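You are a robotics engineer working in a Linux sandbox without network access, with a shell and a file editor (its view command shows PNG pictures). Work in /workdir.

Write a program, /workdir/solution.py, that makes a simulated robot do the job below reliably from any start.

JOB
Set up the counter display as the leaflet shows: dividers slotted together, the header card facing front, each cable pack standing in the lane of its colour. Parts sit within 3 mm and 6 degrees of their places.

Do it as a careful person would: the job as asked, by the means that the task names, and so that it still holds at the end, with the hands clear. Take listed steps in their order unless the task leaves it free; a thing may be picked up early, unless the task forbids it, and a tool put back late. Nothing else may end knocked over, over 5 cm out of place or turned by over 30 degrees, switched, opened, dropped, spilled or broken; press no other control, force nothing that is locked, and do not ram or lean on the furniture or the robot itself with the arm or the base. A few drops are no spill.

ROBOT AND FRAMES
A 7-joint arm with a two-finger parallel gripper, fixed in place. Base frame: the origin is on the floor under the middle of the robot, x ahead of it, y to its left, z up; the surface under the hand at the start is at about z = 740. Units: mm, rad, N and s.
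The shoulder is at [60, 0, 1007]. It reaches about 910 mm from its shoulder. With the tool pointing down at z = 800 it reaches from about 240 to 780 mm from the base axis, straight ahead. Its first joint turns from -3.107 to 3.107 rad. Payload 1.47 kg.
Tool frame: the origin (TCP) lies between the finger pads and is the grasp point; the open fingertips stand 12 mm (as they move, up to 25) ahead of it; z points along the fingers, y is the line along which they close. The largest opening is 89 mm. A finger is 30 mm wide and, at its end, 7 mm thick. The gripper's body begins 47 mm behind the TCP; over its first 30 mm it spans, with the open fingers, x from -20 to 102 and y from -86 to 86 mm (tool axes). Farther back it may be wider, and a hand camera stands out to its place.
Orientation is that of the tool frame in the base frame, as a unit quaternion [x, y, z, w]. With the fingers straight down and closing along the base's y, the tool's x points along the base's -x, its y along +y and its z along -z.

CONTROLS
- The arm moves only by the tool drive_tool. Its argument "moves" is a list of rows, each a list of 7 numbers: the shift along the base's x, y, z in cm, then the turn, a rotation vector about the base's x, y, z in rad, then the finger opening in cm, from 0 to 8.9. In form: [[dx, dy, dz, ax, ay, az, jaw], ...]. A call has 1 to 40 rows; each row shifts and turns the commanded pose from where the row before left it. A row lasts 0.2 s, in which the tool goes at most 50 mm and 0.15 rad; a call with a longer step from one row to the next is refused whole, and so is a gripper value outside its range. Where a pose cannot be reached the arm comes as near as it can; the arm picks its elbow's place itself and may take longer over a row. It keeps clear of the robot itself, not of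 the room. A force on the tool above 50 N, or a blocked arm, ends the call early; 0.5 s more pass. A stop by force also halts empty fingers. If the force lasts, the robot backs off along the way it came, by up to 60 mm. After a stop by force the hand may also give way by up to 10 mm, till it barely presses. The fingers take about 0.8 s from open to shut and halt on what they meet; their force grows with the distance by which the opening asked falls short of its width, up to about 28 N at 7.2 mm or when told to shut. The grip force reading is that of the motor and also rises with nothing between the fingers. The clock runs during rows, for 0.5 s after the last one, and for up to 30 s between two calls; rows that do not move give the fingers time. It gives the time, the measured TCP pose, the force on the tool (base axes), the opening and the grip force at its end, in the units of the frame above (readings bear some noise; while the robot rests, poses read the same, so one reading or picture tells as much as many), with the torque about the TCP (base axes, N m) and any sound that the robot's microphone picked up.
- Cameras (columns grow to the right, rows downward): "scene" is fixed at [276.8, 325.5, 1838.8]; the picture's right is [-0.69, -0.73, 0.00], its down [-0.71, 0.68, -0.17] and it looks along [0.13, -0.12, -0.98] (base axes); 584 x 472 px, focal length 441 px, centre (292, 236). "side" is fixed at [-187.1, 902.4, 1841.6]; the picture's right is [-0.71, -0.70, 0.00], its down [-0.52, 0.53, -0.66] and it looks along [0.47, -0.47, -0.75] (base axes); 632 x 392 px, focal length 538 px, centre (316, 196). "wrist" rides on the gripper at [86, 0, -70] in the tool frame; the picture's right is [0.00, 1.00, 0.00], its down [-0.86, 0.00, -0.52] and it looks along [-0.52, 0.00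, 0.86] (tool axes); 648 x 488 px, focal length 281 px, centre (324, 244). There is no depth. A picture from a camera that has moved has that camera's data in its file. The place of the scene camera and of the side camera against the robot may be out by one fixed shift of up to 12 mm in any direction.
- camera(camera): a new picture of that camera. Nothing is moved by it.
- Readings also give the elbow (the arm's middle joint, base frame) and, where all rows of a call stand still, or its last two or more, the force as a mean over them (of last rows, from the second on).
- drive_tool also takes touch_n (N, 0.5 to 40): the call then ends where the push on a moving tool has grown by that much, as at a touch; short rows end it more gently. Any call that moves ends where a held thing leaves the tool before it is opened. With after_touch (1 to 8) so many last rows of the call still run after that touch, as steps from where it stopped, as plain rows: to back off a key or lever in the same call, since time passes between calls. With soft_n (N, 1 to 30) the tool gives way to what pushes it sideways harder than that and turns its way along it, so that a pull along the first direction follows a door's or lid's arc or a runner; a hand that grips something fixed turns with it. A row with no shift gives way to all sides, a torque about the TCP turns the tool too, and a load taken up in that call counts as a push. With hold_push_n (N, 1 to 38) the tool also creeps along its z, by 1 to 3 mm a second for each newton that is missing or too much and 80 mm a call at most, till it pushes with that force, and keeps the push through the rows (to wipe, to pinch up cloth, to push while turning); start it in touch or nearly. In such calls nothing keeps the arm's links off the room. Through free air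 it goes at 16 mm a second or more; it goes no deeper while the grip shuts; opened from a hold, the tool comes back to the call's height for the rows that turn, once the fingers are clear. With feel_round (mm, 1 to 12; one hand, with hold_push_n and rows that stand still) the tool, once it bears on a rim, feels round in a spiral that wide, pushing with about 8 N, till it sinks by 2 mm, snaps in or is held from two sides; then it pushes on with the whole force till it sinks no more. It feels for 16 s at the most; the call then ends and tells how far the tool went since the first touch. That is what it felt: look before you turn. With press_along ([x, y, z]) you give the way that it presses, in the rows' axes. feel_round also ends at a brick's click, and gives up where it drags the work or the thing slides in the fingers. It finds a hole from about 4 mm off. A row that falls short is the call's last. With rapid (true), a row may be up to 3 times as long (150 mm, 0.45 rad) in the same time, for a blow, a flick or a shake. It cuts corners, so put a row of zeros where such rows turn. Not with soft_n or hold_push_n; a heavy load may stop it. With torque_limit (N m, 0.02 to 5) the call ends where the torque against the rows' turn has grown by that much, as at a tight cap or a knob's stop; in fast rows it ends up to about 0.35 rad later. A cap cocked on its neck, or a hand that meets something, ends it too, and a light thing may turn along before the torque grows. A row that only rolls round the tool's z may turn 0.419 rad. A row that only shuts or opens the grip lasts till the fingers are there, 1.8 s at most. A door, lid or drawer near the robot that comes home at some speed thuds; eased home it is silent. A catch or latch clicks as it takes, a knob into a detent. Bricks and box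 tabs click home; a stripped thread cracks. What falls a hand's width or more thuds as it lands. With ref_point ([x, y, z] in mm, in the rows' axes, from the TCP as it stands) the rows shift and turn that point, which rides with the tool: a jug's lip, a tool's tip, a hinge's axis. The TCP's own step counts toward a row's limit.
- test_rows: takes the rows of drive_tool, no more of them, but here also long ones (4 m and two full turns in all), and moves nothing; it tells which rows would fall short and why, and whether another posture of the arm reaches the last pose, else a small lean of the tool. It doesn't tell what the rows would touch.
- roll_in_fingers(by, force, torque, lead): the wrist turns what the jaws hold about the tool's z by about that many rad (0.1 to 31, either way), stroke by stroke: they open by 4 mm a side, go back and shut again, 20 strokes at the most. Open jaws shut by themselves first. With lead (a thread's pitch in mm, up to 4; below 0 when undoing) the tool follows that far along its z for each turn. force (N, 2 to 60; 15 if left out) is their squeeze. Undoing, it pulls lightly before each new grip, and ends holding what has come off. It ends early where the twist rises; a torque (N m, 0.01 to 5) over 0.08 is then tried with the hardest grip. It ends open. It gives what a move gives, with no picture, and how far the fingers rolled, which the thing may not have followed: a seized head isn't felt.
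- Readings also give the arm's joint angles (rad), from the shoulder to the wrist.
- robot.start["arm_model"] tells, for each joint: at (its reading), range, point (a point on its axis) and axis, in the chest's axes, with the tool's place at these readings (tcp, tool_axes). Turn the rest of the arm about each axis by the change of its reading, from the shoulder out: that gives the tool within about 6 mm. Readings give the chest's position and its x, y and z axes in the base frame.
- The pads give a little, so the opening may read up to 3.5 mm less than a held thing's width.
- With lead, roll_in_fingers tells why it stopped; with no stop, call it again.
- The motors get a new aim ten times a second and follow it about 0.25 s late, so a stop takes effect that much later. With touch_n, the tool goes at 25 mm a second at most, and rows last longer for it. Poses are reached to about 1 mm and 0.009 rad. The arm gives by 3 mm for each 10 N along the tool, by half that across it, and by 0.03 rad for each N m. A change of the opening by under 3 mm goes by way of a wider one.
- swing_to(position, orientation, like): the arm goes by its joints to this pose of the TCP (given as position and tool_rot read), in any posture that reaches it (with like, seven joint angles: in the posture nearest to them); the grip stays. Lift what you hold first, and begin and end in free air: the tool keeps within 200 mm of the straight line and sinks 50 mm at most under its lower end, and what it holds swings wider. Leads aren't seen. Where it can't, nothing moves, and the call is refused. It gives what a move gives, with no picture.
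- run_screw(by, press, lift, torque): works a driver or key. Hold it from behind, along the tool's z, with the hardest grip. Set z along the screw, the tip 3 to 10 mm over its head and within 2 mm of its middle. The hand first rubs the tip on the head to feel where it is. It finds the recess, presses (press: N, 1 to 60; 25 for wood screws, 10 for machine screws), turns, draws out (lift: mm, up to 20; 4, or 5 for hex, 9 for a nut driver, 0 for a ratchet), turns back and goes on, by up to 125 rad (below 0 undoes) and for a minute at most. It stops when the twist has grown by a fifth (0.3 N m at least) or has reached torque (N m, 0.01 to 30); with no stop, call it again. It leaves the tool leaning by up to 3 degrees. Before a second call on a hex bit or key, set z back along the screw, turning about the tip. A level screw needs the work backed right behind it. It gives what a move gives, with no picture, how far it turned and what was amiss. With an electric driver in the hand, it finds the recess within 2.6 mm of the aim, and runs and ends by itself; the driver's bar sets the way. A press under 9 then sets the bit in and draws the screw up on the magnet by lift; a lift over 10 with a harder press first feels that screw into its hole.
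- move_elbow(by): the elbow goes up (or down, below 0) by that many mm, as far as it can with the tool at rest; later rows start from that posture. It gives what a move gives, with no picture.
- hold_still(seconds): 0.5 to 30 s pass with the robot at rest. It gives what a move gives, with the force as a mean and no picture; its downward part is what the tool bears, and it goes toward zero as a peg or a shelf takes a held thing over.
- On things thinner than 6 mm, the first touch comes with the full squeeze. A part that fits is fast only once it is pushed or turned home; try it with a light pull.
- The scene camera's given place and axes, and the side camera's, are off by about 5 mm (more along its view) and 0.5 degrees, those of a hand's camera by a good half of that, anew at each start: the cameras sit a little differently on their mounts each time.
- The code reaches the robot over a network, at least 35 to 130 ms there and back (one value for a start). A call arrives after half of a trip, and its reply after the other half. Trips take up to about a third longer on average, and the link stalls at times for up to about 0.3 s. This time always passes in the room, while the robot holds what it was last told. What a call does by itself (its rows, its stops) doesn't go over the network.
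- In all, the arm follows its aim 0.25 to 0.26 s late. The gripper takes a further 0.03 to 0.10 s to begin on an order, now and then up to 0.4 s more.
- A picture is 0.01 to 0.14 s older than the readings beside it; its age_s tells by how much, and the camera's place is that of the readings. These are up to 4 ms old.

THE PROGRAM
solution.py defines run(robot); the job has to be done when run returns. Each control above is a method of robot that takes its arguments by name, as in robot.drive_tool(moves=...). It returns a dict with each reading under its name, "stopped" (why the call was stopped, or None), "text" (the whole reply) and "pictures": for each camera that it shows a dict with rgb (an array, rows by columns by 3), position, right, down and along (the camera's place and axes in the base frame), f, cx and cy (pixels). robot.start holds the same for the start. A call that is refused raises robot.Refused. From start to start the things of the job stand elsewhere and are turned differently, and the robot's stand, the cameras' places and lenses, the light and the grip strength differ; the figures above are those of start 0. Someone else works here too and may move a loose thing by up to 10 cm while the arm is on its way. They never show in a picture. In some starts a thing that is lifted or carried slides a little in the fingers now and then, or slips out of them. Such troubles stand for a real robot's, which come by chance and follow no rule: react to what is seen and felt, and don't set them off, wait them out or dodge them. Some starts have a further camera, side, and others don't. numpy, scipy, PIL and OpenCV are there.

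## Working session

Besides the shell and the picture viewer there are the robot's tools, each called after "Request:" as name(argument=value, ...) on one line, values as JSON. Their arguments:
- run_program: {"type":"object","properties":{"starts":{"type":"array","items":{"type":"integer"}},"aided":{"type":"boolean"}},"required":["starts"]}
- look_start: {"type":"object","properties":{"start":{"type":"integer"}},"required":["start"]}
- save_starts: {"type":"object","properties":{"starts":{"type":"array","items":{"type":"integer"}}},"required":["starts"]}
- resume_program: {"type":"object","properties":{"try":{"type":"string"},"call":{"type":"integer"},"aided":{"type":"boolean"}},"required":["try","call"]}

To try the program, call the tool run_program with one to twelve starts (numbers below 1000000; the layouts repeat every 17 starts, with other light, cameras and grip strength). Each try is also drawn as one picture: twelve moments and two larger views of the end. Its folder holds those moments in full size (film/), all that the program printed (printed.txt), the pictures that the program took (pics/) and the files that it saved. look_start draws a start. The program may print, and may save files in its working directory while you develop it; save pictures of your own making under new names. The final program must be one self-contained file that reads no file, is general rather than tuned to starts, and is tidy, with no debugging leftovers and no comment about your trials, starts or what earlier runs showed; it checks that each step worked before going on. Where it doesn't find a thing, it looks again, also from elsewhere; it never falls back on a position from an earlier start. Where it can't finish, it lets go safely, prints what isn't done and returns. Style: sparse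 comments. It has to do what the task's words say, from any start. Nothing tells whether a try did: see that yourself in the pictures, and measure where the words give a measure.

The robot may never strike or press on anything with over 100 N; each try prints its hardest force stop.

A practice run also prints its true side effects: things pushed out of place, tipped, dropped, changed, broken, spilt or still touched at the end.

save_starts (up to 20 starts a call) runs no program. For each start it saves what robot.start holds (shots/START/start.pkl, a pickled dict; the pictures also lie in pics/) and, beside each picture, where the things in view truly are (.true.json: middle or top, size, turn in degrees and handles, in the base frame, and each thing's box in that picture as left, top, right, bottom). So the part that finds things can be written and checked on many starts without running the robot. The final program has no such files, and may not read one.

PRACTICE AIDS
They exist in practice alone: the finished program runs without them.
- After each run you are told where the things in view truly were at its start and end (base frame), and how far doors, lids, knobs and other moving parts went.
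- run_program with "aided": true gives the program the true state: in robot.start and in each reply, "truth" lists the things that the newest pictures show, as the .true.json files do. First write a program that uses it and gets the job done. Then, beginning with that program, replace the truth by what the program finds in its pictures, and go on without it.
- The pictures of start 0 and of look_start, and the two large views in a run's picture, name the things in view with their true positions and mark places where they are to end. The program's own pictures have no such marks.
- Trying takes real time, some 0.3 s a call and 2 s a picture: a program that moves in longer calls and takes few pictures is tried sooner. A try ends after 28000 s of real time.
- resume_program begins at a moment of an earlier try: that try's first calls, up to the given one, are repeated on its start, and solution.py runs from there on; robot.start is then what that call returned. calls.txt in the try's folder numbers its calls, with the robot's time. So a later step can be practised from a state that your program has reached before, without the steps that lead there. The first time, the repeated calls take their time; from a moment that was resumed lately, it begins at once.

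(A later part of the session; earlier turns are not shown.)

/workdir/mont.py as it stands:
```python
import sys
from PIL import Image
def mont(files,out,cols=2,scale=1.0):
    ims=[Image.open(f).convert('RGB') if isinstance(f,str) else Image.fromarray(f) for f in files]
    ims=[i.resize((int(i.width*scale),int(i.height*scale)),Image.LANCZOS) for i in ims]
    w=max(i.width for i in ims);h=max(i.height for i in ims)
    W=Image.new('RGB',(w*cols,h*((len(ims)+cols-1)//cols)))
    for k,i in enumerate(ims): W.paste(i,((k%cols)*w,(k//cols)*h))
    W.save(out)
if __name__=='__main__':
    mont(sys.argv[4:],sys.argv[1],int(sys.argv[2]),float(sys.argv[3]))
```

```bash
cd /workdir && ls -la . dev && cat dev/p1_base.py dev/p2_things.py
```

```text
.:
total 52
drwxr-xr-x  7 agent agent  4096 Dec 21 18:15 .
drwxr-xr-x 22 root  root   4096 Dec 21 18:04 ..
drwxr-xr-x  3 agent agent  4096 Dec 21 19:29 dev
-rw-r--r--  1 agent agent   558 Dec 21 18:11 mont.py
drwxr-xr-x  2 agent agent  4096 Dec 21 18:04 pics
drwxr-xr-x 26 agent agent  4096 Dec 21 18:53 runs
drwxr-xr-x 19 agent agent  4096 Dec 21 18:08 shots
-rw-r--r--  1 agent agent 13006 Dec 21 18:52 solution.py
drwxr-xr-x  3 agent agent  4096 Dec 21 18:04 start0

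dev:
total 152
drwxr-xr-x 3 agent agent  4096 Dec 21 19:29 .
drwxr-xr-x 7 agent agent  4096 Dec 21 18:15 ..
-rw-r--r-- 1 agent agent  1759 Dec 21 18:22 chk.py
-rw-r--r-- 1 agent agent  1426 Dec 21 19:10 col.py
-rw-r--r-- 1 agent agent  1543 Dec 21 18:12 e2.py
-rw-r--r-- 1 agent agent  1668 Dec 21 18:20 e3.py
-rw-r--r-- 1 agent agent  2559 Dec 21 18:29 e4.py
-rw-r--r-- 1 agent agent  1412 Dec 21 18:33 e5.py
-rw-r--r-- 1 agent agent  5636 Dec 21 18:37 e6.py
-rw-r--r-- 1 agent agent  7120 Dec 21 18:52 e7.py
-rw-r--r-- 1 agent agent  1622 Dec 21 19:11 gm.py
-rw-r--r-- 1 agent agent  1188 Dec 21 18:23 grip.py
-rw-r--r-- 1 agent agent  2095 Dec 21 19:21 load.py
-rw-r--r-- 1 agent agent  4058 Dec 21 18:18 meas.py
-rw-r--r-- 1 agent agent  2346 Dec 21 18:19 meas2.py
drwxr-xr-x 2 agent agent  4096 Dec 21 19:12 old
-rw-r--r-- 1 agent agent  1095 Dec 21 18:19 orth.py
-rw-r--r-- 1 agent agent  3357 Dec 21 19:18 p1_base.py
-rw-r--r-- 1 agent agent  2896 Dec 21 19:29 p2_things.py
-rw-r--r-- 1 agent agent 13611 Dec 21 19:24 p3_sight.py
-rw-r--r-- 1 agent agent  5638 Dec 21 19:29 p4_arm.py
-rw-r--r-- 1 agent agent  5419 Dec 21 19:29 p5_plan.py
-rw-r--r-- 1 agent agent   633 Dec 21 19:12 t1.py
-rw-r--r-- 1 agent agent  1182 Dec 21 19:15 t2.py
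-rw-r--r-- 1 agent agent   726 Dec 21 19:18 t3.py
-rw-r--r-- 1 agent agent  1109 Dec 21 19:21 t4.py
-rw-r--r-- 1 agent agent   547 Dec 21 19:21 t5.py
-rw-r--r-- 1 agent agent  1540 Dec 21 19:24 t6.py
-rw-r--r-- 1 agent agent  2320 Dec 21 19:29 t7.py
-rw-r--r-- 1 agent agent  2964 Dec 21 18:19 tex.py
-rw-r--r-- 1 agent agent  2462 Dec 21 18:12 xlib.py
"""Sets up the counter display: dividers, header card, back row of packs, front row."""
import itertools
from dataclasses import dataclass

import cv2
import numpy as np
from scipy.ndimage import map_coordinates
from scipy.optimize import least_squares
from scipy.spatial.transform import Rotation

rad = np.radians
TABLE = 740.0
SHOULDER = np.array([60.0, 0.0, 1007.0])
UP = np.array([0.0, 0.0, 1.0])


class Trouble(Exception):
    """A step did not go as planned."""


# Geometry: poses are 4 x 4 matrices, in mm.

def frame(at=(0, 0, 0), turn=(0, 0, 0)):
    T = np.eye(4)
    T[:3, :3] = cv2.Rodrigues(np.array(turn, float))[0]
    T[:3, 3] = at
    return T


def upright(x, y, z, yaw=0.0):
    return frame((x, y, z), (0, 0, yaw))


def inv(T):
    out = np.eye(4)
    out[:3, :3] = T[:3, :3].T
    out[:3, 3] = -T[:3, 3] @ T[:3, :3]
    return out


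def apply(T, points):
    return np.asarray(points, float) @ T[:3, :3].T + T[:3, 3]


def shifted(T, by):
    return frame(by) @ T


def turn_of(T):
    return Rotation.from_matrix(T[:3, :3]).as_rotvec()


def twist(T):
    return np.concatenate([T[:3, 3], turn_of(T)])


def between(a, b, share):
    return shifted(a, share * (b[:3, 3] - a[:3, 3])) @ frame(turn=share * turn_of(inv(a) @ b))


def wrap(angle, period=2 * np.pi):
    return (angle + period / 2) % period - period / 2


def azimuth(p):
    return np.arctan2(p[1] - SHOULDER[1], p[0] - SHOULDER[0])


def radius(p):
    return np.hypot(p[0] - SHOULDER[0], p[1] - SHOULDER[1])


def polar(r, angle, z):
    return np.array([SHOULDER[0] + r * np.cos(angle), SHOULDER[1] + r * np.sin(angle), z])


def hand(at, heading, tilt=0.0):
    """Tool pose: camera side toward `heading`, fingers swung that way by `tilt`."""
    return upright(*at, heading) @ frame(turn=(0, -tilt, 0)) @ frame(turn=(np.pi, 0, 0))


def heading_of(T):
    return np.arctan2(T[0, 1], -T[1, 1])


def corners(box):
    return np.array(list(itertools.product(*np.transpose(box))))


def edge_points(boxes, spacing):
    """Points along all edges of some boxes, with the edges' directions."""
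    points, ways = [], []
    for box in boxes:
        for axis in range(3):
            length = box[1][axis] - box[0][axis]
            count = max(1, round(length / spacing))
            steps = np.outer((np.arange(count) + 0.5) * length / count, np.eye(3)[axis])
            for corner in corners(box):
                if corner[axis] == box[0][axis] and length > 1:
                    points.append(corner + steps)
                    ways.append(np.tile(np.eye(3)[axis], (count, 1)))
    return np.vstack(points), np.vstack(ways)


def first_hit(boxes, pose, origin, rays):
    """How far along each ray the boxes begin (inf for a miss)."""
    origin = apply(inv(pose), origin)
    rays = (rays @ pose[:3, :3])[..., None, :] + 1e-12
    a, b = (boxes[:, 0] - origin) / rays, (boxes[:, 1] - origin) / rays
    enter, leave = np.minimum(a, b).max(-1), np.maximum(a, b).min(-1)
    return np.where((enter <= leave) & (leave > 0), enter, np.inf).min(-1)


def gap(boxes, pose, points):
    """Least distance from some points to the boxes; below zero inside them."""
    local = apply(inv(pose), points)[:, None]
    out = np.maximum(boxes[:, 0] - local, local - boxes[:, 1])
    return (np.linalg.norm(np.maximum(out, 0), axis=-1) + np.minimum(out.max(-1), 0)).min()


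# The things: x runs along each, -y is its front, the origin is the middle of its foot.

def block(x, y, z):
    return np.transpose([v if np.iterable(v) else (-v, v) for v in (x, y, z)])


@dataclass(eq=False)
class Kind:
    name: str
    boxes: np.ndarray
    size: tuple
    foot: float
    skin: np.ndarray = None

    def __post_init__(self):
        self.boxes = np.array(self.boxes, float)
        self.skin = self.boxes if self.skin is None else np.array(self.skin, float)
        self.points, self.ways = edge_points(self.skin, 3.0)
        self.hull = np.vstack([edge_points(self.boxes, 6.0)[0], *map(corners, self.boxes)])


def divider(name, length):
    return Kind(name, [block(length / 2, 1.5, (3, 52)), block(length / 2 - 3, 1.5, (0, 52))], (length, 3, 52), 4)


STAND = Kind("stand", [block(123.15, 49.65, (0, 4)), block(123.15, (-49.65, -46.3), (0, 44.8)),
                       block((-123.15, -120.2), 49.65, (0, 44.8)), block((120.2, 123.15), 49.65, (0, 44.8)),
                       block(123.15, (38.7, 41.7), (0, 44.8)), block(123.15, (46.8, 49.65), (0, 56.5))],
             (246, 99, 45), 0)
LONG, SHORT = divider("long divider", 239), divider("short divider", 83)
CARD = Kind("header card", [block(119.5, 1.5, (0, 175))], (239, 3, 175), 4,
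            skin=[block(118.8, (-1.5, -1.4), (0, 175))])
PACK = Kind("cable pack", [block(24, 15, (0, 80)), block(20, 1.2, (80, 102))], (48, 30, 102), 0)
HOLDER = Kind("holder", [block(100, 22, (-4, 20))], (200, 44, 24), 4)
RACK = Kind("rack", [block(104, 68, (-4, 20))], (208, 136, 24), 4)
COLOURS = ("red", "yellow", "blue", "orange")
FLOOR, RIM, MIDLINE, CARD_SLOT = 4.0, 44.8, -3.85, 44.0
CROSSINGS, LANES, ROWS = (0, -60, 60), (-90.4, -30, 30, 90.4), (17.8, -25.5)


@dataclass(eq=False)
class Thing:
    kind: Kind
    paint: str
    pose: np.ndarray

    @property
    def middle(self):
        return apply(self.pose, (0, 0, self.kind.size[2] / 2))

    def __str__(self):
        return f"{self.paint} {self.kind.name}" if self.kind is PACK else self.kind.name


def tip_ahead(opening):
    """How far the fingertips stand ahead of the TCP."""
    return np.sqrt(55.0 ** 2 - (opening / 2 - 9.0) ** 2) - 30.0


def finger_boxes(opening):
    h, tip = opening / 2, tip_ahead(opening)
    right = np.array([block(15, (h, h + 7), (tip - 36, tip)), block(9, (h, h + 13), (tip - 40, tip - 9)),
                      block(13, (h + 3, h + 20), (tip - 54, tip - 38)),
                      block(13, (0.7 * h + 5, h + 32), (tip - 64, tip - 50)),
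                      block(13, (0.4 * h + 5, h + 48), (-75, tip - 62))])
    return np.vstack([right, np.sort(right * (1, -1, 1), axis=1)])


def hand_boxes(opening):
    body = [block((-20, 45), 52, (-150, -47)), block((-50, 0), 40, (-120, -78)),
            block((40, 105), 25, (-100, -53)), block(45, 45, (-250, -150))]
    return np.vstack([finger_boxes(opening), body])
```

```bash
cd /workdir && cat dev/p3_sight.py
```

```text
# Sight: colour masks find a thing, then its model's outline is fitted to the picture.

TABLE_COLOUR = np.array([120.0, 114.0, 95.0])
HUES = {"red": (-16, 9), "orange": (11, 31), "yellow": (40, 60), "green": (64, 105), "blue": (200, 240)}
CONTRASTS = {"dark": (-0.5, -0.5, 0.87), "white": (0, 0, 0.6), "green": (-0.5, 1, -0.57), "red": (0.6, -0.63, 0),
             "orange": (0.6, -0.2, -0.52), "yellow": (0.35, 0.35, -0.86), "blue": (-0.55, 0, 0.7)}


class Lens:
    """The wrist camera's place on the hand, as given and as measured, and its colour cast."""

    def __init__(self, picture, tool):
        axes = np.transpose([picture[name] for name in ("right", "down", "along")])
        self.given = inv(tool) @ frame(picture["position"], Rotation.from_matrix(axes).as_rotvec())
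        self.mount = self.given
        self.balance = np.ones(3)

    def aimed(self, target, heading, tilt, distance):
        """The tool pose that looks at a point."""
        T = hand((0, 0, 0), heading, tilt)
        return shifted(T, target - apply(T @ self.mount, (0, 0, distance)))

    def set_balance(self, views):
        grid = np.array([polar(r, a, TABLE) for r in range(380, 700, 15) for a in np.arange(-0.3, 1.2, 0.03)])
        seen = []
        for view in views:
            uv = view.pixels(grid)
            uv = uv[view.read(view.free, uv)].round().astype(int)
            seen.append(view.raw[uv[:, 1], uv[:, 0]])
        self.balance = TABLE_COLOUR / np.median(np.vstack(seen), axis=0)


class View:
    """A wrist picture with the tool pose at which it was taken."""

    def __init__(self, picture, tool, opening, lens):
        self.raw, self.tool, self.opening, self.lens = picture["rgb"], tool, opening, lens
        self.f, self.centre = picture["f"], np.array([picture["cx"], picture["cy"]]) - 0.5
        self.refresh()

    def refresh(self):
        """Marks the pixels that the hand does not cover."""
        free = np.ones(self.raw.shape[:2], np.uint8)
        for box in finger_boxes(self.opening):
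            hull = cv2.convexHull(self.pixels(corners(box), self.lens.mount).round().astype(np.int32))
            cv2.fillConvexPoly(free, hull, 0)
        if self.opening > 8:
            free = cv2.erode(free, np.ones((1, 19 if self.opening > 70 else 7), np.uint8))
        free[:2] = free[int(self.pixels((0, 0, -36), self.lens.mount)[1]):] = free[:, :2] = free[:, -2:] = 0
        self.free, self.masks = free > 0, {}

    @property
    def camera(self):
        return self.tool @ self.lens.mount

    def pixels(self, points, camera=None):
        local = apply(inv(self.camera if camera is None else camera), points)
        return self.f * local[..., :2] / np.maximum(local[..., 2:], 1.0) + self.centre

    def rays(self, uv):
        """Directions whose unit is the depth along the camera's axis."""
        flat = (uv - self.centre) / self.f
        return np.concatenate([flat, np.ones_like(flat[..., :1])], -1) @ self.camera[:3, :3].T

    @staticmethod
    def read(image, uv):
        return map_coordinates(image, [uv[..., 1], uv[..., 0]], order=int(image.dtype != bool))

    def contrast(self, paint):
        return (self.raw @ (self.lens.balance * CONTRASTS[paint])).astype(np.float32)

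    def mask(self, paint):
        if paint not in self.masks:
            rgb = cv2.GaussianBlur((self.raw * self.lens.balance).astype(np.float32), (0, 0), 0.6)
            hue, saturation, value = cv2.split(cv2.cvtColor(rgb, cv2.COLOR_RGB2HSV))
            warmth = -rgb @ np.array(CONTRASTS["dark"], np.float32)
            if paint == "dark":
                mask = (warmth < 0.08 * value + 3) & (saturation * value < 0.3 * value + 8) & (value < 175)
            elif paint == "white":
                mask = (warmth < 0.21 * value) & (warmth > 0.05 * value) & (saturation < 0.2) & (value > 85)
            else:
                low, high = HUES[paint]
                mask = ((hue - low) % 360 < high - low) & (saturation > (0.3 if paint == "blue" else 0.4)) & (value > 25)
            self.masks[paint] = mask
        return self.masks[paint]


def outline(view, thing, pose, others, reach):
    """Model points on a thing's visible outline, with their pixels and outward normals."""
    kind, eye = thing.kind, view.camera[:3, 3]
    world = apply(pose, kind.points)
    uv = view.pixels(world)
    along = view.pixels(apply(pose, kind.points + kind.ways)) - uv
    scale = np.linalg.norm(along, axis=1, keepdims=True) + 1e-9
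    normal = along[:, ::-1] * (1, -1) / scale
    ahead, behind = (np.isfinite(first_hit(kind.skin, pose, eye, view.rays(uv + side * normal)))
                     for side in (0.25, -0.25))
    normal[ahead] *= -1
    keep = (ahead != behind) & (scale[:, 0] > 0.15) & (kind is not CARD or apply(inv(pose), eye)[1] < -25)
    probes = uv[:, None] + normal[:, None] * np.array([-2.0, 0.0, 2.0, reach / 2 + 1])[:, None]
    keep &= view.read(view.free, probes).all(1)
    keep = np.flatnonzero(keep)
    depth = apply(inv(view.camera), world)[:, 2:]
    for other in others:
        if other is not thing and len(keep):
            hit = first_hit(other.kind.boxes, other.pose, eye, view.rays(probes[keep]))
            hidden = hit < (np.inf if other.paint == thing.paint else depth[keep])
            keep = keep[~hidden.any(1)]
    return kind.points[keep], uv[keep], normal[keep]


def match(view, thing, pose, others, reach):
    """Where the picture's edges lie beside the outline, and how many points were tried."""
    points, uv, normal = outline(view, thing, pose, others, reach)
    steps = np.arange(-reach - 2.5, reach + 2.6, 0.5)
    line = uv[:, None] + normal[:, None] * steps[:, None]
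    image, tangent = view.contrast(thing.paint), normal[:, None, ::-1] * (1, -1)
    profile = np.mean([view.read(image, line + side * tangent) for side in (-1, 0, 1)], axis=0)
    fall = profile[:, 2:-6] - profile[:, 6:-2]
    inside, free = view.read(view.mask(thing.paint), line), view.read(view.free, line)
    valid = (inside[:, :-8] | inside[:, 2:-6]) & free[:, :-8] & free[:, 8:]
    if thing.paint != "white":
        valid &= ~inside[:, 8:]
    steps = steps[4:-4]
    peak = (fall[:, 1:-1] >= fall[:, :-2]) & (fall[:, 1:-1] > fall[:, 2:]) & valid[:, 1:-1]
    score = np.where(peak, fall[:, 1:-1] * np.exp(-(steps[1:-1] / reach) ** 2), 0)
    best, rows = score.argmax(1) + 1, np.arange(len(uv))
    a, b, c = (fall[rows, best + k] for k in (-1, 0, 1))
    found = (score[rows, best - 1] > 0) & (b > 6)
    offset = steps[best] + 0.25 * (a - c) / np.minimum(a - 2 * b + c, -1e-6)
    return points[found], (uv + offset[:, None] * normal)[found], normal[found], len(uv)


def misfit(view, found, pose, camera=None):
    points, uv, normal, _ = found
    return ((view.pixels(apply(pose, points), camera) - uv) * normal).sum(1)


def solve(errors, x, scale):
    """Robust least squares on outline errors; the unknowns are in units of their expected size."""
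    for _ in range(4):
        parts = errors(x)
        now = np.concatenate(parts)
        trust = np.concatenate([np.full(len(part), min(1.0, 60 / (len(part) + 1))) for part in parts])
        weight = trust / (scale ** 2 + now ** 2)
        slopes = np.array([(np.concatenate(errors(x + 1e-3 * unit)) - now) / 1e-3 for unit in np.eye(len(x))])
        x = x - np.linalg.solve((slopes * weight) @ slopes.T + np.eye(len(x)), slopes @ (weight * now) + x)
    return x


def fit(views, thing, others, slack, reaches=(8, 4, 2, 2)):
    """A thing's pose from its outline, and the share of the outline that agrees.

    `slack` is how far each of its three shifts and turns may be from the pose it has.
    """
    pivot = frame((0, 0, thing.kind.size[2] / 2))

    def posed(x):
        return thing.pose @ pivot @ frame(*(x * slack).reshape(2, 3)) @ inv(pivot)

    def errors(x):
        pose = posed(x)
        return [misfit(view, edges, pose) for view, edges in zip(views, found)]

    x, slack = np.zeros(6), np.array(slack, float)
    for reach in reaches:
        found = [match(view, thing, posed(x), others, reach) for view in views]
        x = solve(errors, x, reach / 4)
    agree = (np.abs(np.concatenate(errors(x))) < 1.2).sum()
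    return posed(x), agree / max(sum(edges[3] for edges in found), 20)


def calibrate(lens, views, stand, others):
    """Finds the camera's true place on the hand from views of the stand at several headings."""
    slack = np.concatenate([[5, 5, 0.7, 0.002, 0.002, 0.05], [3] * 3 + [0.006] * 3,
                            ([0.5] * 3 + [0.001] * 3) * len(views)])
    start = stand.pose

    def frames(x):
        return [frame(*part) for part in (x * slack).reshape(-1, 2, 3)]

    def errors(x):
        moved, mount, *noise = frames(x)
        return [misfit(view, edges, start @ moved, view.tool @ off @ lens.given @ mount)
                for view, edges, off in zip(views, found, noise)]

    x = np.zeros(len(slack))
    for reach in (12, 6, 3, 2):
        found = [match(view, stand, stand.pose, others, reach) for view in views]
        x = solve(errors, x, reach / 4)
        moved, mount = frames(x)[:2]
        stand.pose, lens.mount = start @ moved, lens.given @ mount
        for view in views:
            view.refresh()


CELL = 2.5
MAP = np.array([[CELL, 0, -500], [0, CELL, -900], [0, 0, 1]])
MAP_SIZE = (600, 760)
LEVELS = {STAND: (4, 40), LONG: (32, 42, 53), SHORT: (32, 42, 53), CARD: (40, 70, 95, 173), PACK: (12, 45, 78)}


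def footprints(views, kind, paint):
    """Map of the table: how surely something of this paint and height stands on each cell."""
    votes, total = np.zeros((2, *MAP_SIZE[::-1]), np.float32)
    for view in views:
        K = np.array([[view.f, 0, view.centre[0]], [0, view.f, view.centre[1]], [0, 0, 1]])
        eye = inv(view.camera)[:3]
        hiding = [view.mask(colour) for colour in HUES if colour != paint]
        known = (view.free & ~np.any(hiding, axis=0)).astype(np.float32)
        layers = np.dstack([view.mask(paint) * known + 1 - known, known, np.ones_like(known)])
        warped = []
        for level in LEVELS[kind]:
            plane = np.column_stack([eye[:, 0], eye[:, 1], eye[:, 2] * (TABLE + level) + eye[:, 3]])
            warped.append(cv2.warpPerspective(layers, K @ plane @ MAP, MAP_SIZE,
                                              flags=cv2.INTER_LINEAR | cv2.WARP_INVERSE_MAP))
        weight = np.mean(warped, axis=0)[..., 1] * np.min(warped, axis=0)[..., 2]
        if kind is CARD:
            votes, total = np.maximum(votes, np.min(warped, axis=0)[..., 0] * weight), np.float32(1)
        else:
            votes, total = votes + np.min(warped, axis=0)[..., 0] * weight, total + weight
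    return votes / np.maximum(total, 0.9)


def sightings(views, kind, paint, others, count):
    """Likely poses of upright things of one kind within the arm's reach, with their scores, best first."""
    ground = footprints(views, kind, paint)
    cells = np.dstack(np.meshgrid(*(np.arange(n) * CELL + MAP[k, 2] for k, n in enumerate(MAP_SIZE)), 0.0))
    length, width = kind.size[0] / 2, max(kind.size[1] / 2, 2.5)
    span = np.arange(-int((length + width + 14) / CELL), int((length + width + 14) / CELL) + 1) * CELL
    u, v = np.meshgrid(span, span)
    best, yaws = np.full((2, *ground.shape), -1, np.float32)
    for yaw in np.arange(0, np.pi, min(0.2, max(5, width / 4) / length)):
        a, b = np.abs(u * np.cos(yaw) + v * np.sin(yaw)) - length, np.abs(v * np.cos(yaw) - u * np.sin(yaw)) - width
        core, sides, ends = (a < 0) & (b < 0), (a < 0) & (b > 4) & (b < 12), (b < 0) & (a > 3) & (a < 14)
        kernel = core / core.sum() - 0.6 * sides / sides.sum() - 0.4 * ends / ends.sum()
        score = cv2.filter2D(ground, -1, kernel.astype(np.float32))
        yaws[score > best] = yaw
        best = np.maximum(best, score)

    def rule_out(pose, size, along, across):
        local = np.abs(apply(inv(pose), cells))
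        best[(local[..., 0] < size[0] / 2 + along) & (local[..., 1] < size[1] / 2 + across)] = -1

    best[radius(cells.T).T > 900] = -1
    for other in others:
        rule_out(other.pose, other.kind.size, 10, 10)
    found = []
    while len(found) < count and best.max() > 0.12:
        at = np.unravel_index(best.argmax(), best.shape)
        found.append((float(best[at]), upright(*cells[at][:2], TABLE + kind.foot, yaws[at])))
        rule_out(found[-1][1], kind.size, 0.6 * length, 0.6 * width + 12)
    return found


ON_TABLE = (6, 6, 0, 0, 0, 0.1)


def search(views, kind, paint, others, count=5):
    """The things of one kind that some views show apart from the others, surest first."""
    found = []
    for score, pose in sightings(views, kind, paint, others, count):
        turns = (0, np.pi) if kind is CARD else (0,)
        fits = [fit(views, Thing(kind, paint, pose @ upright(0, 0, 0, turn)), others, ON_TABLE) for turn in turns]
        pose, share = max(fits, key=lambda result: result[1])
        found.append((score, share, Thing(kind, paint, pose)))
    return sorted(found, key=lambda item: -item[0] * (1 if kind is STAND else item[1]))


def labels(views, pose):
    """How much of each colour shows at the four labels of a stand's front wall."""
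    patch = np.array([(x, -49.7, z) for x in range(-20, 21, 4) for z in range(14, 34, 4)])
    shares = np.zeros((len(LANES), len(COLOURS)))
    for view in views:
        if apply(inv(pose), view.camera[:3, 3])[1] < -80:
            uv = view.pixels(apply(pose, patch + np.outer(LANES, (1, 0, 0))[:, None]))
            shares += np.transpose([view.read(view.mask(colour) & view.free, uv).mean(1) for colour in COLOURS])
    return shares
```

```bash
cd /workdir && cat dev/p4_arm.py dev/p5_plan.py
```

```text
# Motion: swings by the joints at a safe height, straight lines below it.

CRUISE = 1075.0


def stretch(T):
    """Shoulder-to-wrist distance that a tool pose needs; the arm has 648 mm."""
    r = apply(T, (0, 0, -247)) - SHOULDER
    along = r @ T[:3, 2]
    return np.hypot(along, np.linalg.norm(r - along * T[:3, 2]) - 76)


def way_up(T):
    """Poses from T to the safe height: straight up as far as the arm reaches, then inward."""
    while T[2, 3] < CRUISE and stretch(shifted(T, 5 * UP)) < 640:
        T = shifted(T, 5 * UP)
    gate = shifted(T, max(CRUISE - T[2, 3], 0) * UP)
    while stretch(gate) > 625 and radius(gate[:3, 3]) > 300:
        gate = shifted(gate, polar(-5, azimuth(gate[:3, 3]), SHOULDER[2]) - SHOULDER)
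    return [T, gate]


class Chain:
    """The arm's kinematics, to choose postures with the elbow up and the joints off their ends."""

    def __init__(self, start, tool):
        model, chest = start["arm_model"], np.eye(4)
        chest[:3] = np.transpose([*start["chest axes"], start["chest position"]])
        self.tool, self.at, self.range = tool, np.array(model["at"]), np.transpose(model["range"])
        self.points, self.axes = apply(chest, model["point"]), np.array(model["axis"]) @ chest[:3, :3].T

    def forward(self, joints):
        T = np.eye(4)
        for point, axis, angle in zip(self.points, self.axes, joints - self.at):
            T = T @ frame(point, axis * angle) @ frame(-point)
        return T @ self.tool

    def posture(self, goal):
        def errors(q):
            strain = np.maximum(np.abs(q - self.range.mean(0)) - np.ptp(self.range, axis=0) / 2 + 0.4, 0)
            return np.concatenate([twist(inv(goal) @ self.forward(q)) * (1, 1, 1, 300, 300, 300),
                                   (q[2], 0.3 * q[4]), 6 * strain])
        angle = azimuth(apply(goal, (0, 0, -200)))
        guess = (angle, 0.1, 0, 1.7, 0, 1.3, wrap(angle - heading_of(goal)))
        return least_squares(errors, guess, ftol=1e-4, max_nfev=60).x


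class Arm:
    def __init__(self, robot):
        self.robot = robot
        self.take(robot.start)
        self.chain = Chain(robot.start, self.pose)
        self.aim, self.jaw = self.pose, 89.0

    def take(self, reply):
        self.reply = reply
        self.pose = frame(reply["position"], Rotation.from_quat(reply["tool_rot"]).as_rotvec())
        self.load = np.concatenate([reply.get("mean force", reply["contact_force"]), reply["wrist_torque"]])
        self.opening, self.joints = reply["grip_width"], np.array(reply["joint angles"])
        return not reply["stopped"]

    def line(self, *goals, step=35.0, **options):
        """Straight moves through some poses; tells whether they ran to their end."""
        poses = [self.aim]
        for goal in goals:
            start, move = poses[-1], twist(inv(poses[-1]) @ goal)
            count = int(np.ceil(max(np.linalg.norm(move[:3]) / step, np.linalg.norm(move[3:]) / 0.1) - 1e-6))
            poses += [between(start, goal, (k + 1) / count) for k in range(count)]
        rows = [[*map(float, (b - a)[:3, 3] / 10), *map(float, turn_of(b @ inv(a))), self.jaw / 10]
                for a, b in zip(poses, poses[1:])]
        self.aim = poses[-1]
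        for first in range(0, len(rows), 40):
            if not self.take(self.robot.drive_tool(moves=rows[first:first + 40], **options)):
                self.aim = self.pose
                return False
        if np.linalg.norm((self.pose - self.aim)[:3, 3]) > 8:
            self.aim = self.pose
            return False
        return True

    def glide(self, *goals, step=35.0):
        """Straight moves through free air."""
        if not self.line(*goals, step=step):
            raise Trouble(f"the arm did not get there ({self.reply['stopped'] or 'out of reach'})")

    def swing(self, goal):
        start, end = self.joints, self.chain.posture(goal)
        count = int(np.abs((end - start) * (1, 1, 0.7, 1, 0.5, 1, 0.2)).max() // 1.3) + 1
        for k in range(1, count + 1):
            joints = start + (end - start) * k / count
            pose = goal if k == count else self.chain.forward(joints)
            pose = shifted(pose, max(min(goal[2, 3], self.pose[2, 3]) - pose[2, 3], 0) * UP)
            try:
                went = self.take(self.robot.swing_to(
                    position=pose[:3, 3].tolist(), orientation=Rotation.from_matrix(pose[:3, :3]).as_quat().tolist(),
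                    like=np.clip(joints, *self.chain.range).tolist()))
            except self.robot.Refused as why:
                raise Trouble(f"a swing was refused ({why})") from None
            self.aim = pose if went else self.pose
            if not went:
                raise Trouble(f"the arm was stopped ({self.reply['stopped']})")

    def rise(self):
        if self.aim[2, 3] < CRUISE - 6:
            self.glide(*way_up(self.aim))

    def go(self, goal):
        """To any pose, by way of the safe height."""
        self.rise()
        above, gate = way_up(goal)
        self.swing(gate)
        self.glide(above, goal)

    def trim(self, goal, points, within):
        """Nudges the tool till these points of it are where they would be at the goal."""
        for _ in range(5):
            if np.abs(apply(self.pose, points) - apply(goal, points))[:, :2].max() < within:
                break
            fix = twist(inv(self.pose) @ goal) * 0.8
            if not self.line(self.aim @ frame(fix[:3], fix[3:]), step=3, touch_n=4):
                break

    def grip(self, opening):
        self.jaw = float(opening)
        self.take(self.robot.drive_tool(moves=[[0, 0, 0, 0, 0, 0, self.jaw / 10]]))


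# Planning: which part to take, how to hold it and which way round to set it down.

@dataclass(eq=False)
class Place:
    """Where a part belongs, in the stand's frame."""
    name: str
    kind: Kind
    paint: str
    seat: np.ndarray
    part: Thing = None

    def seats(self):
        return [self.seat] if self.kind is CARD else [self.seat, self.seat @ upright(0, 0, 0, np.pi)]

    def miss(self, stand, pose):
        """How far the middle of a part is from its place (mm), and how far it is turned (rad)."""
        pivot = frame((0, 0, self.kind.size[2] / 2))
        errors = [twist(inv(stand.pose @ seat @ pivot) @ pose @ pivot) for seat in self.seats()]
        return min((np.linalg.norm(e.reshape(2, 3), axis=1) for e in errors), key=lambda miss: miss[1])


@dataclass(eq=False)
class Plan:
    place: Place
    part: Thing
    grip: np.ndarray
    jaw: float
    seat: np.ndarray
    room: float


def plate_grip(kind, tilt):
    """Tool pose on a plate's top edge, with the pads' hold above its middle so that it hangs level."""
    pad = np.array([(x, 0, -z) for x in range(-14, 15, 2) for z in range(1, 36, 2)])
    depth = {LONG: 23, SHORT: 19, CARD: 30}[kind]
    T = hand((0, 0, 0), 0, tilt)
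    if kind is not CARD:
        depth = min(depth * np.cos(tilt) ** 0.5, 28 - 15 * np.sin(tilt))
    touching = apply(T, pad)
    off = touching[touching[:, 2] < depth, 0].mean()
    return shifted(T, (-off, 0, kind.size[2] - depth)) @ frame((0, 0, -tip_ahead(3)))


def grips(kind):
    """Ways to hold a part: tool pose in its frame, opening to come in with, and a cost."""
    if kind is PACK:
        ways = [(hand((0, 0, 82 + 15 * abs(np.sin(tilt))), -np.pi / 2, tilt) @ frame((0, 0, -tip_ahead(40))),
                 jaw, 12 * abs(tilt) + (52 - jaw) / 3)
                for tilt in rad([0, -11, -20, 12, 24]) for jaw in (52, 46)]
    else:
        best = rad(20 if kind is LONG else 10)
        ways = [(plate_grip(kind, tilt), 16, 10 * abs(tilt - best)) for tilt in rad(np.arange(10, 66, 5))]
    return [(upright(0, 0, 0, turn) @ grip, jaw, cost) for grip, jaw, cost in ways for turn in (0, np.pi)]


def release_height(kind, grip):
    """A short divider is let go early, before the fingers meet the long one."""
    if kind is not SHORT:
        return 0.0
    points = apply(grip, edge_points(finger_boxes(3)[:1], 1.0)[0])
    return kind.size[2] + 2 - points[np.abs(points[:, 0]) < 3.5, 2].min()


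def room_for_hand(tool, opening, things, heights=(0, 10, 25, 45, 70)):
    """Least gap between the hand and some things as it comes straight down to a pose."""
    boxes = hand_boxes(opening)
    near = [t for t in things if np.linalg.norm((t.pose - tool)[:2, 3]) < t.kind.size[0] / 2 + 260]
    points = np.vstack([apply(t.pose, t.kind.hull) for t in near] + [[(0, 0, 0)]])
    room = apply(tool, np.vstack([*map(corners, boxes)]))[:, 2].min() - TABLE
    for height in heights:
        local = apply(inv(shifted(tool, height * UP)), points)
        local = local[(np.abs(local[:, :2]) < 125).all(1) & (local[:, 2] < 45)]
        if len(local):
            room = min(room, gap(boxes, np.eye(4), local))
    return room


def awkwardness(tool):
    """A cost for poses near the end of the arm's reach or leaning away from it; inf if beyond."""
    reach = max(stretch(tool), stretch(shifted(tool, 60 * UP)))
    outward = -tool[:3, 2] @ (polar(1, azimuth(tool[:3, 3]), SHOULDER[2]) - SHOULDER)
    roll = abs(wrap(azimuth(tool[:3, 3]) - heading_of(tool)))
    return np.inf if reach > 641 else max(reach - 615, 0) / 12 + 6 * max(outward, 0) + 0.3 * roll


def choose(places, parts, stand, things):
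    """The best way to bring one of the parts to one of the places."""
    best, least = None, np.inf
    for part in parts:
        others = [t for t in things if t is not part]
        for grip, jaw, cost in grips(part.kind):
            cost += awkwardness(part.pose @ grip)
            if cost >= least:
                continue
            room = room_for_hand(part.pose @ grip, jaw, others)
            for place in (p for p in places if p.paint == part.paint):
                for seat in place.seats():
                    tool = shifted(stand.pose @ seat @ grip, release_height(part.kind, grip) * UP)
                    total = cost + awkwardness(tool)
                    if total + crowding(room) < least:
                        there = room_for_hand(tool, 46 if part.kind is PACK else 10, others)
                        if total + crowding(room) + crowding(there) < least:
                            least = total + crowding(room) + crowding(there)
                            best = Plan(place, part, grip, jaw, seat, min(room, there))
    if best is None or best.room < -2:
        raise Trouble(f"the hand has no room for the {parts[0]}")
    return best


def crowding(room):
    return 0.15 * max(8 - room, 0) ** 2


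def steps(lanes):
    """The leaflet's steps, each a list of places."""
    rows = [[Place(f"{colour} pack, {row} row", PACK, colour, upright(x, y, FLOOR)) for x, colour in zip(LANES, lanes)]
            for row, y in zip(("back", "front"), ROWS)]
    return [[Place("long divider", LONG, "white", upright(0, MIDLINE, FLOOR))],
            [Place(f"short divider at {x} mm", SHORT, "white", upright(x, MIDLINE, FLOOR, np.pi / 2))
             for x in CROSSINGS],
            [Place("header card", CARD, "green", upright(0, CARD_SLOT, FLOOR))], *rows]
```

```bash
cd /workdir; cat dev/load.py; cat dev/t7.py; cat dev/t2.py
```

```text
import pickle,glob,sys,time; sys.path.insert(0,'/workdir')
from mont import mont
for _f in sorted(glob.glob('/workdir/dev/p[1-9]_*.py')): exec(compile(open(_f).read(),_f,'exec'))
np.set_printoptions(precision=2,suppress=True,linewidth=200)
KINDS={'display stand':(STAND,'dark'),'long divider':(LONG,'white'),'short divider':(SHORT,'white'),'header card':(CARD,'green'),**{c+' cable pack':(PACK,c) for c in COLOURS}}
def true_thing(t):
    k,p=KINDS[t['name']]; return Thing(k,p,upright(*t['centre'][:2],t['foot_top_z'][0],rad(t['yaw'])))
def draw(view,things,others=None,reach=2,sc=1):
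    im=cv2.resize((255*np.clip(view.raw*view.lens.balance/255,0,1)**.8).astype(np.uint8),None,fx=sc,fy=sc,interpolation=cv2.INTER_CUBIC)
    for t in things:
        _,uv,_=outline(view,t,t.pose,others or things,reach)
        for q in uv: cv2.circle(im,tuple(((q+.5)*sc-.5).round().astype(int)),0,(255,0,255),-1)
        for q in match(view,t,t.pose,others or things,reach)[1]: cv2.circle(im,tuple(((q+.5)*sc-.5).round().astype(int)),0,(0,255,0),-1)
    return im
def boot(log,mode=0):
    if mode:
        P=[frame(l['pic']['position'],Rotation.from_matrix(np.transpose([l['pic'][n] for n in ('right','down','along')])).as_rotvec()) for l in log]
        x=np.linalg.lstsq(np.vstack([np.hstack([l['pose'][:3,:3],np.eye(3)]) for l in log]),np.hstack([p[:3,3]-l['pose'][:3,3] for p,l in zip(P,log)]),rcond=None)[0]
        M=frame(x[:3],np.mean([turn_of(inv(l['pose'])@p) for p,l in zip(P,log)],0))
        log=[dict(l,pose=between(l['pose'],shifted(p,-x[3:])@inv(M),mode)) for p,l in zip(P,log)]
    lens=Lens(log[0]['pic'],log[0]['pose']); V=[View(l['pic'],l['pose'],l['opening'],lens) for l in log]
    S=[v for v,l in zip(V,log) if l['tag']=='survey']; C=[v for v,l in zip(V,log) if l['tag']=='stand']; lens.set_balance(S)
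    R=search(S,STAND,'dark',[],3); st=R[0][2]
    L=[labels(C,st.pose@upright(0,0,0,t)) for t in (0,np.pi)]; k=int(np.argmax([x.max(1).sum() for x in L])); st.pose=st.pose@upright(0,0,0,k*np.pi)
    calibrate(lens,C+S,st,[]); [v.refresh() for v in V]
    return lens,V,S,C,st,R,L,k
exec(open('/workdir/dev/load.py').read())
import json
LEAF=Kind('leaflet',[block(210,96*(1-z/265),(z,z+15)) for z in range(0,260,15)],(420,193,265),0)
def layout(s):
    T={}
    for f in sorted(glob.glob(f'shots/{s}/pics/*.true.json')):
        J=json.load(open(f)); J=J if isinstance(J,list) else J['things']
        for t in J:
            if not any(np.linalg.norm(np.subtract(t['centre'],o['centre']))<5 for o in T.get(t['name'],[])): T.setdefault(t['name'],[]).append(t)
    return T
if __name__=='__main__':
  for s in map(int,sys.argv[1:]):
    T=layout(s); t0=time.time()
    th=[true_thing(t) for k in T if k in KINDS for t in T[k]]; st=[t for t in th if t.kind is STAND][0]
    L=[t for t in th if t.kind is LONG][0]; Cd=[t for t in th if t.kind is CARD][0]
    th+=[Thing(RACK,'wood',L.pose),Thing(HOLDER,'wood',Cd.pose)]
    # leaflet: same place relative to the table in the logs that saw it
    lf=[Thing(LEAF,'white',upright(*t['centre'][:2],740,rad(t['yaw']))) for t in T.get('leaflet',[])]
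    for f in glob.glob('runs/0*/log.pkl') if not lf else []:
        if int(f.split('start')[1].split('/')[0])%17==s and f[5:8]>='007':
            for l in pickle.load(open(f,'rb'))[0]:
                lf=[Thing(LEAF,'white',upright(*t['centre'][:2],740,rad(t['yaw']))) for t in l['truth'] or [] if t['name']=='leaflet'] or lf
    out=f'{s:2d} n{len(th)} '; placed=[]; lmin=999
    for step in steps(COLOURS):
        todo=list(step)
        while todo:
            parts=[t for t in th if t.kind is todo[0].kind and t not in placed and t.paint in [p.paint for p in todo]]
            try: p=choose(todo,parts,st,th)
            except Trouble as e: out+=f' FAIL({e})'; todo.pop(); continue
            G0=p.part.pose@p.grip; G1=st.pose@p.seat@p.grip
            tilt=np.degrees(np.arcsin(p.grip[:3,2]@(np.cos(heading_of(p.grip)),np.sin(heading_of(p.grip)),0)))
            out+=f' {str(p.part)[0]}{tilt:.0f}'+(f'/r{p.room:.0f}' if p.room<5 else '')+(f'/s{max(stretch(G0),stretch(G1)):.0f}' if max(stretch(G0),stretch(G1))>620 else '')
            if lf: lmin=min(lmin,room_for_hand(G0,p.jaw,lf,(0,30,60,100,150)),room_for_hand(G1,p.jaw,lf,(0,30,60,100,150)))
            p.part.pose=st.pose@p.seat; placed.append(p.part); todo.remove(p.place)
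    print(out,'leaf',round(lmin),round(time.time()-t0),flush=True)
exec(open('/workdir/dev/load.py').read())
for f in sys.argv[1:]:
    log,T=pickle.load(open(f,'rb')); t0=time.time()
    lens,V,S,C,st,R,L,k=boot(log)
    e=twist(inv(true_thing(T['display stand'][0]).pose)@st.pose)
    print(f[9:16],[(round(a,2),round(float(b),2)) for a,b,_ in R],'lab',L[k].argmax(1),L[k].max(1),L[1-k].max(),'err',e[:3],np.degrees(e[5]).round(2),'mount',lens.mount[:3,3],twist(inv(lens.given)@lens.mount)[3:]*1000,round(time.time()-t0,1))
    known=[st]
    for name,(kind,paint) in list(KINDS.items())[1:]:
        R=search(S+[v for v,l in zip(V,log) if l['tag']=='cardfront' and kind is CARD],kind,paint,known); s=f'  {name[:4]}'
        for sc,sh,th in R:
            tr=min(map(true_thing,T[name]),key=lambda t:np.linalg.norm(t.middle-th.middle)); e=twist(inv(tr.pose)@th.pose); d=np.linalg.norm(tr.middle-th.middle)
            yaw=np.degrees(wrap(np.arctan2(*(inv(tr.pose)@th.pose)[1::-1,0]),2*np.pi if kind is CARD else np.pi))
            s+=f' [{sc*100:.0f}/{sh*100:.0f} {d:.1f} {yaw:.0f}]' if d<15 else f' x{sc*100:.0f}/{sh*100:.0f}'
        known+=[r[2] for r in R[:len(T[name])]]
        print(s,end='\n' if 'oran' in name or 'head' in name else '')
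```

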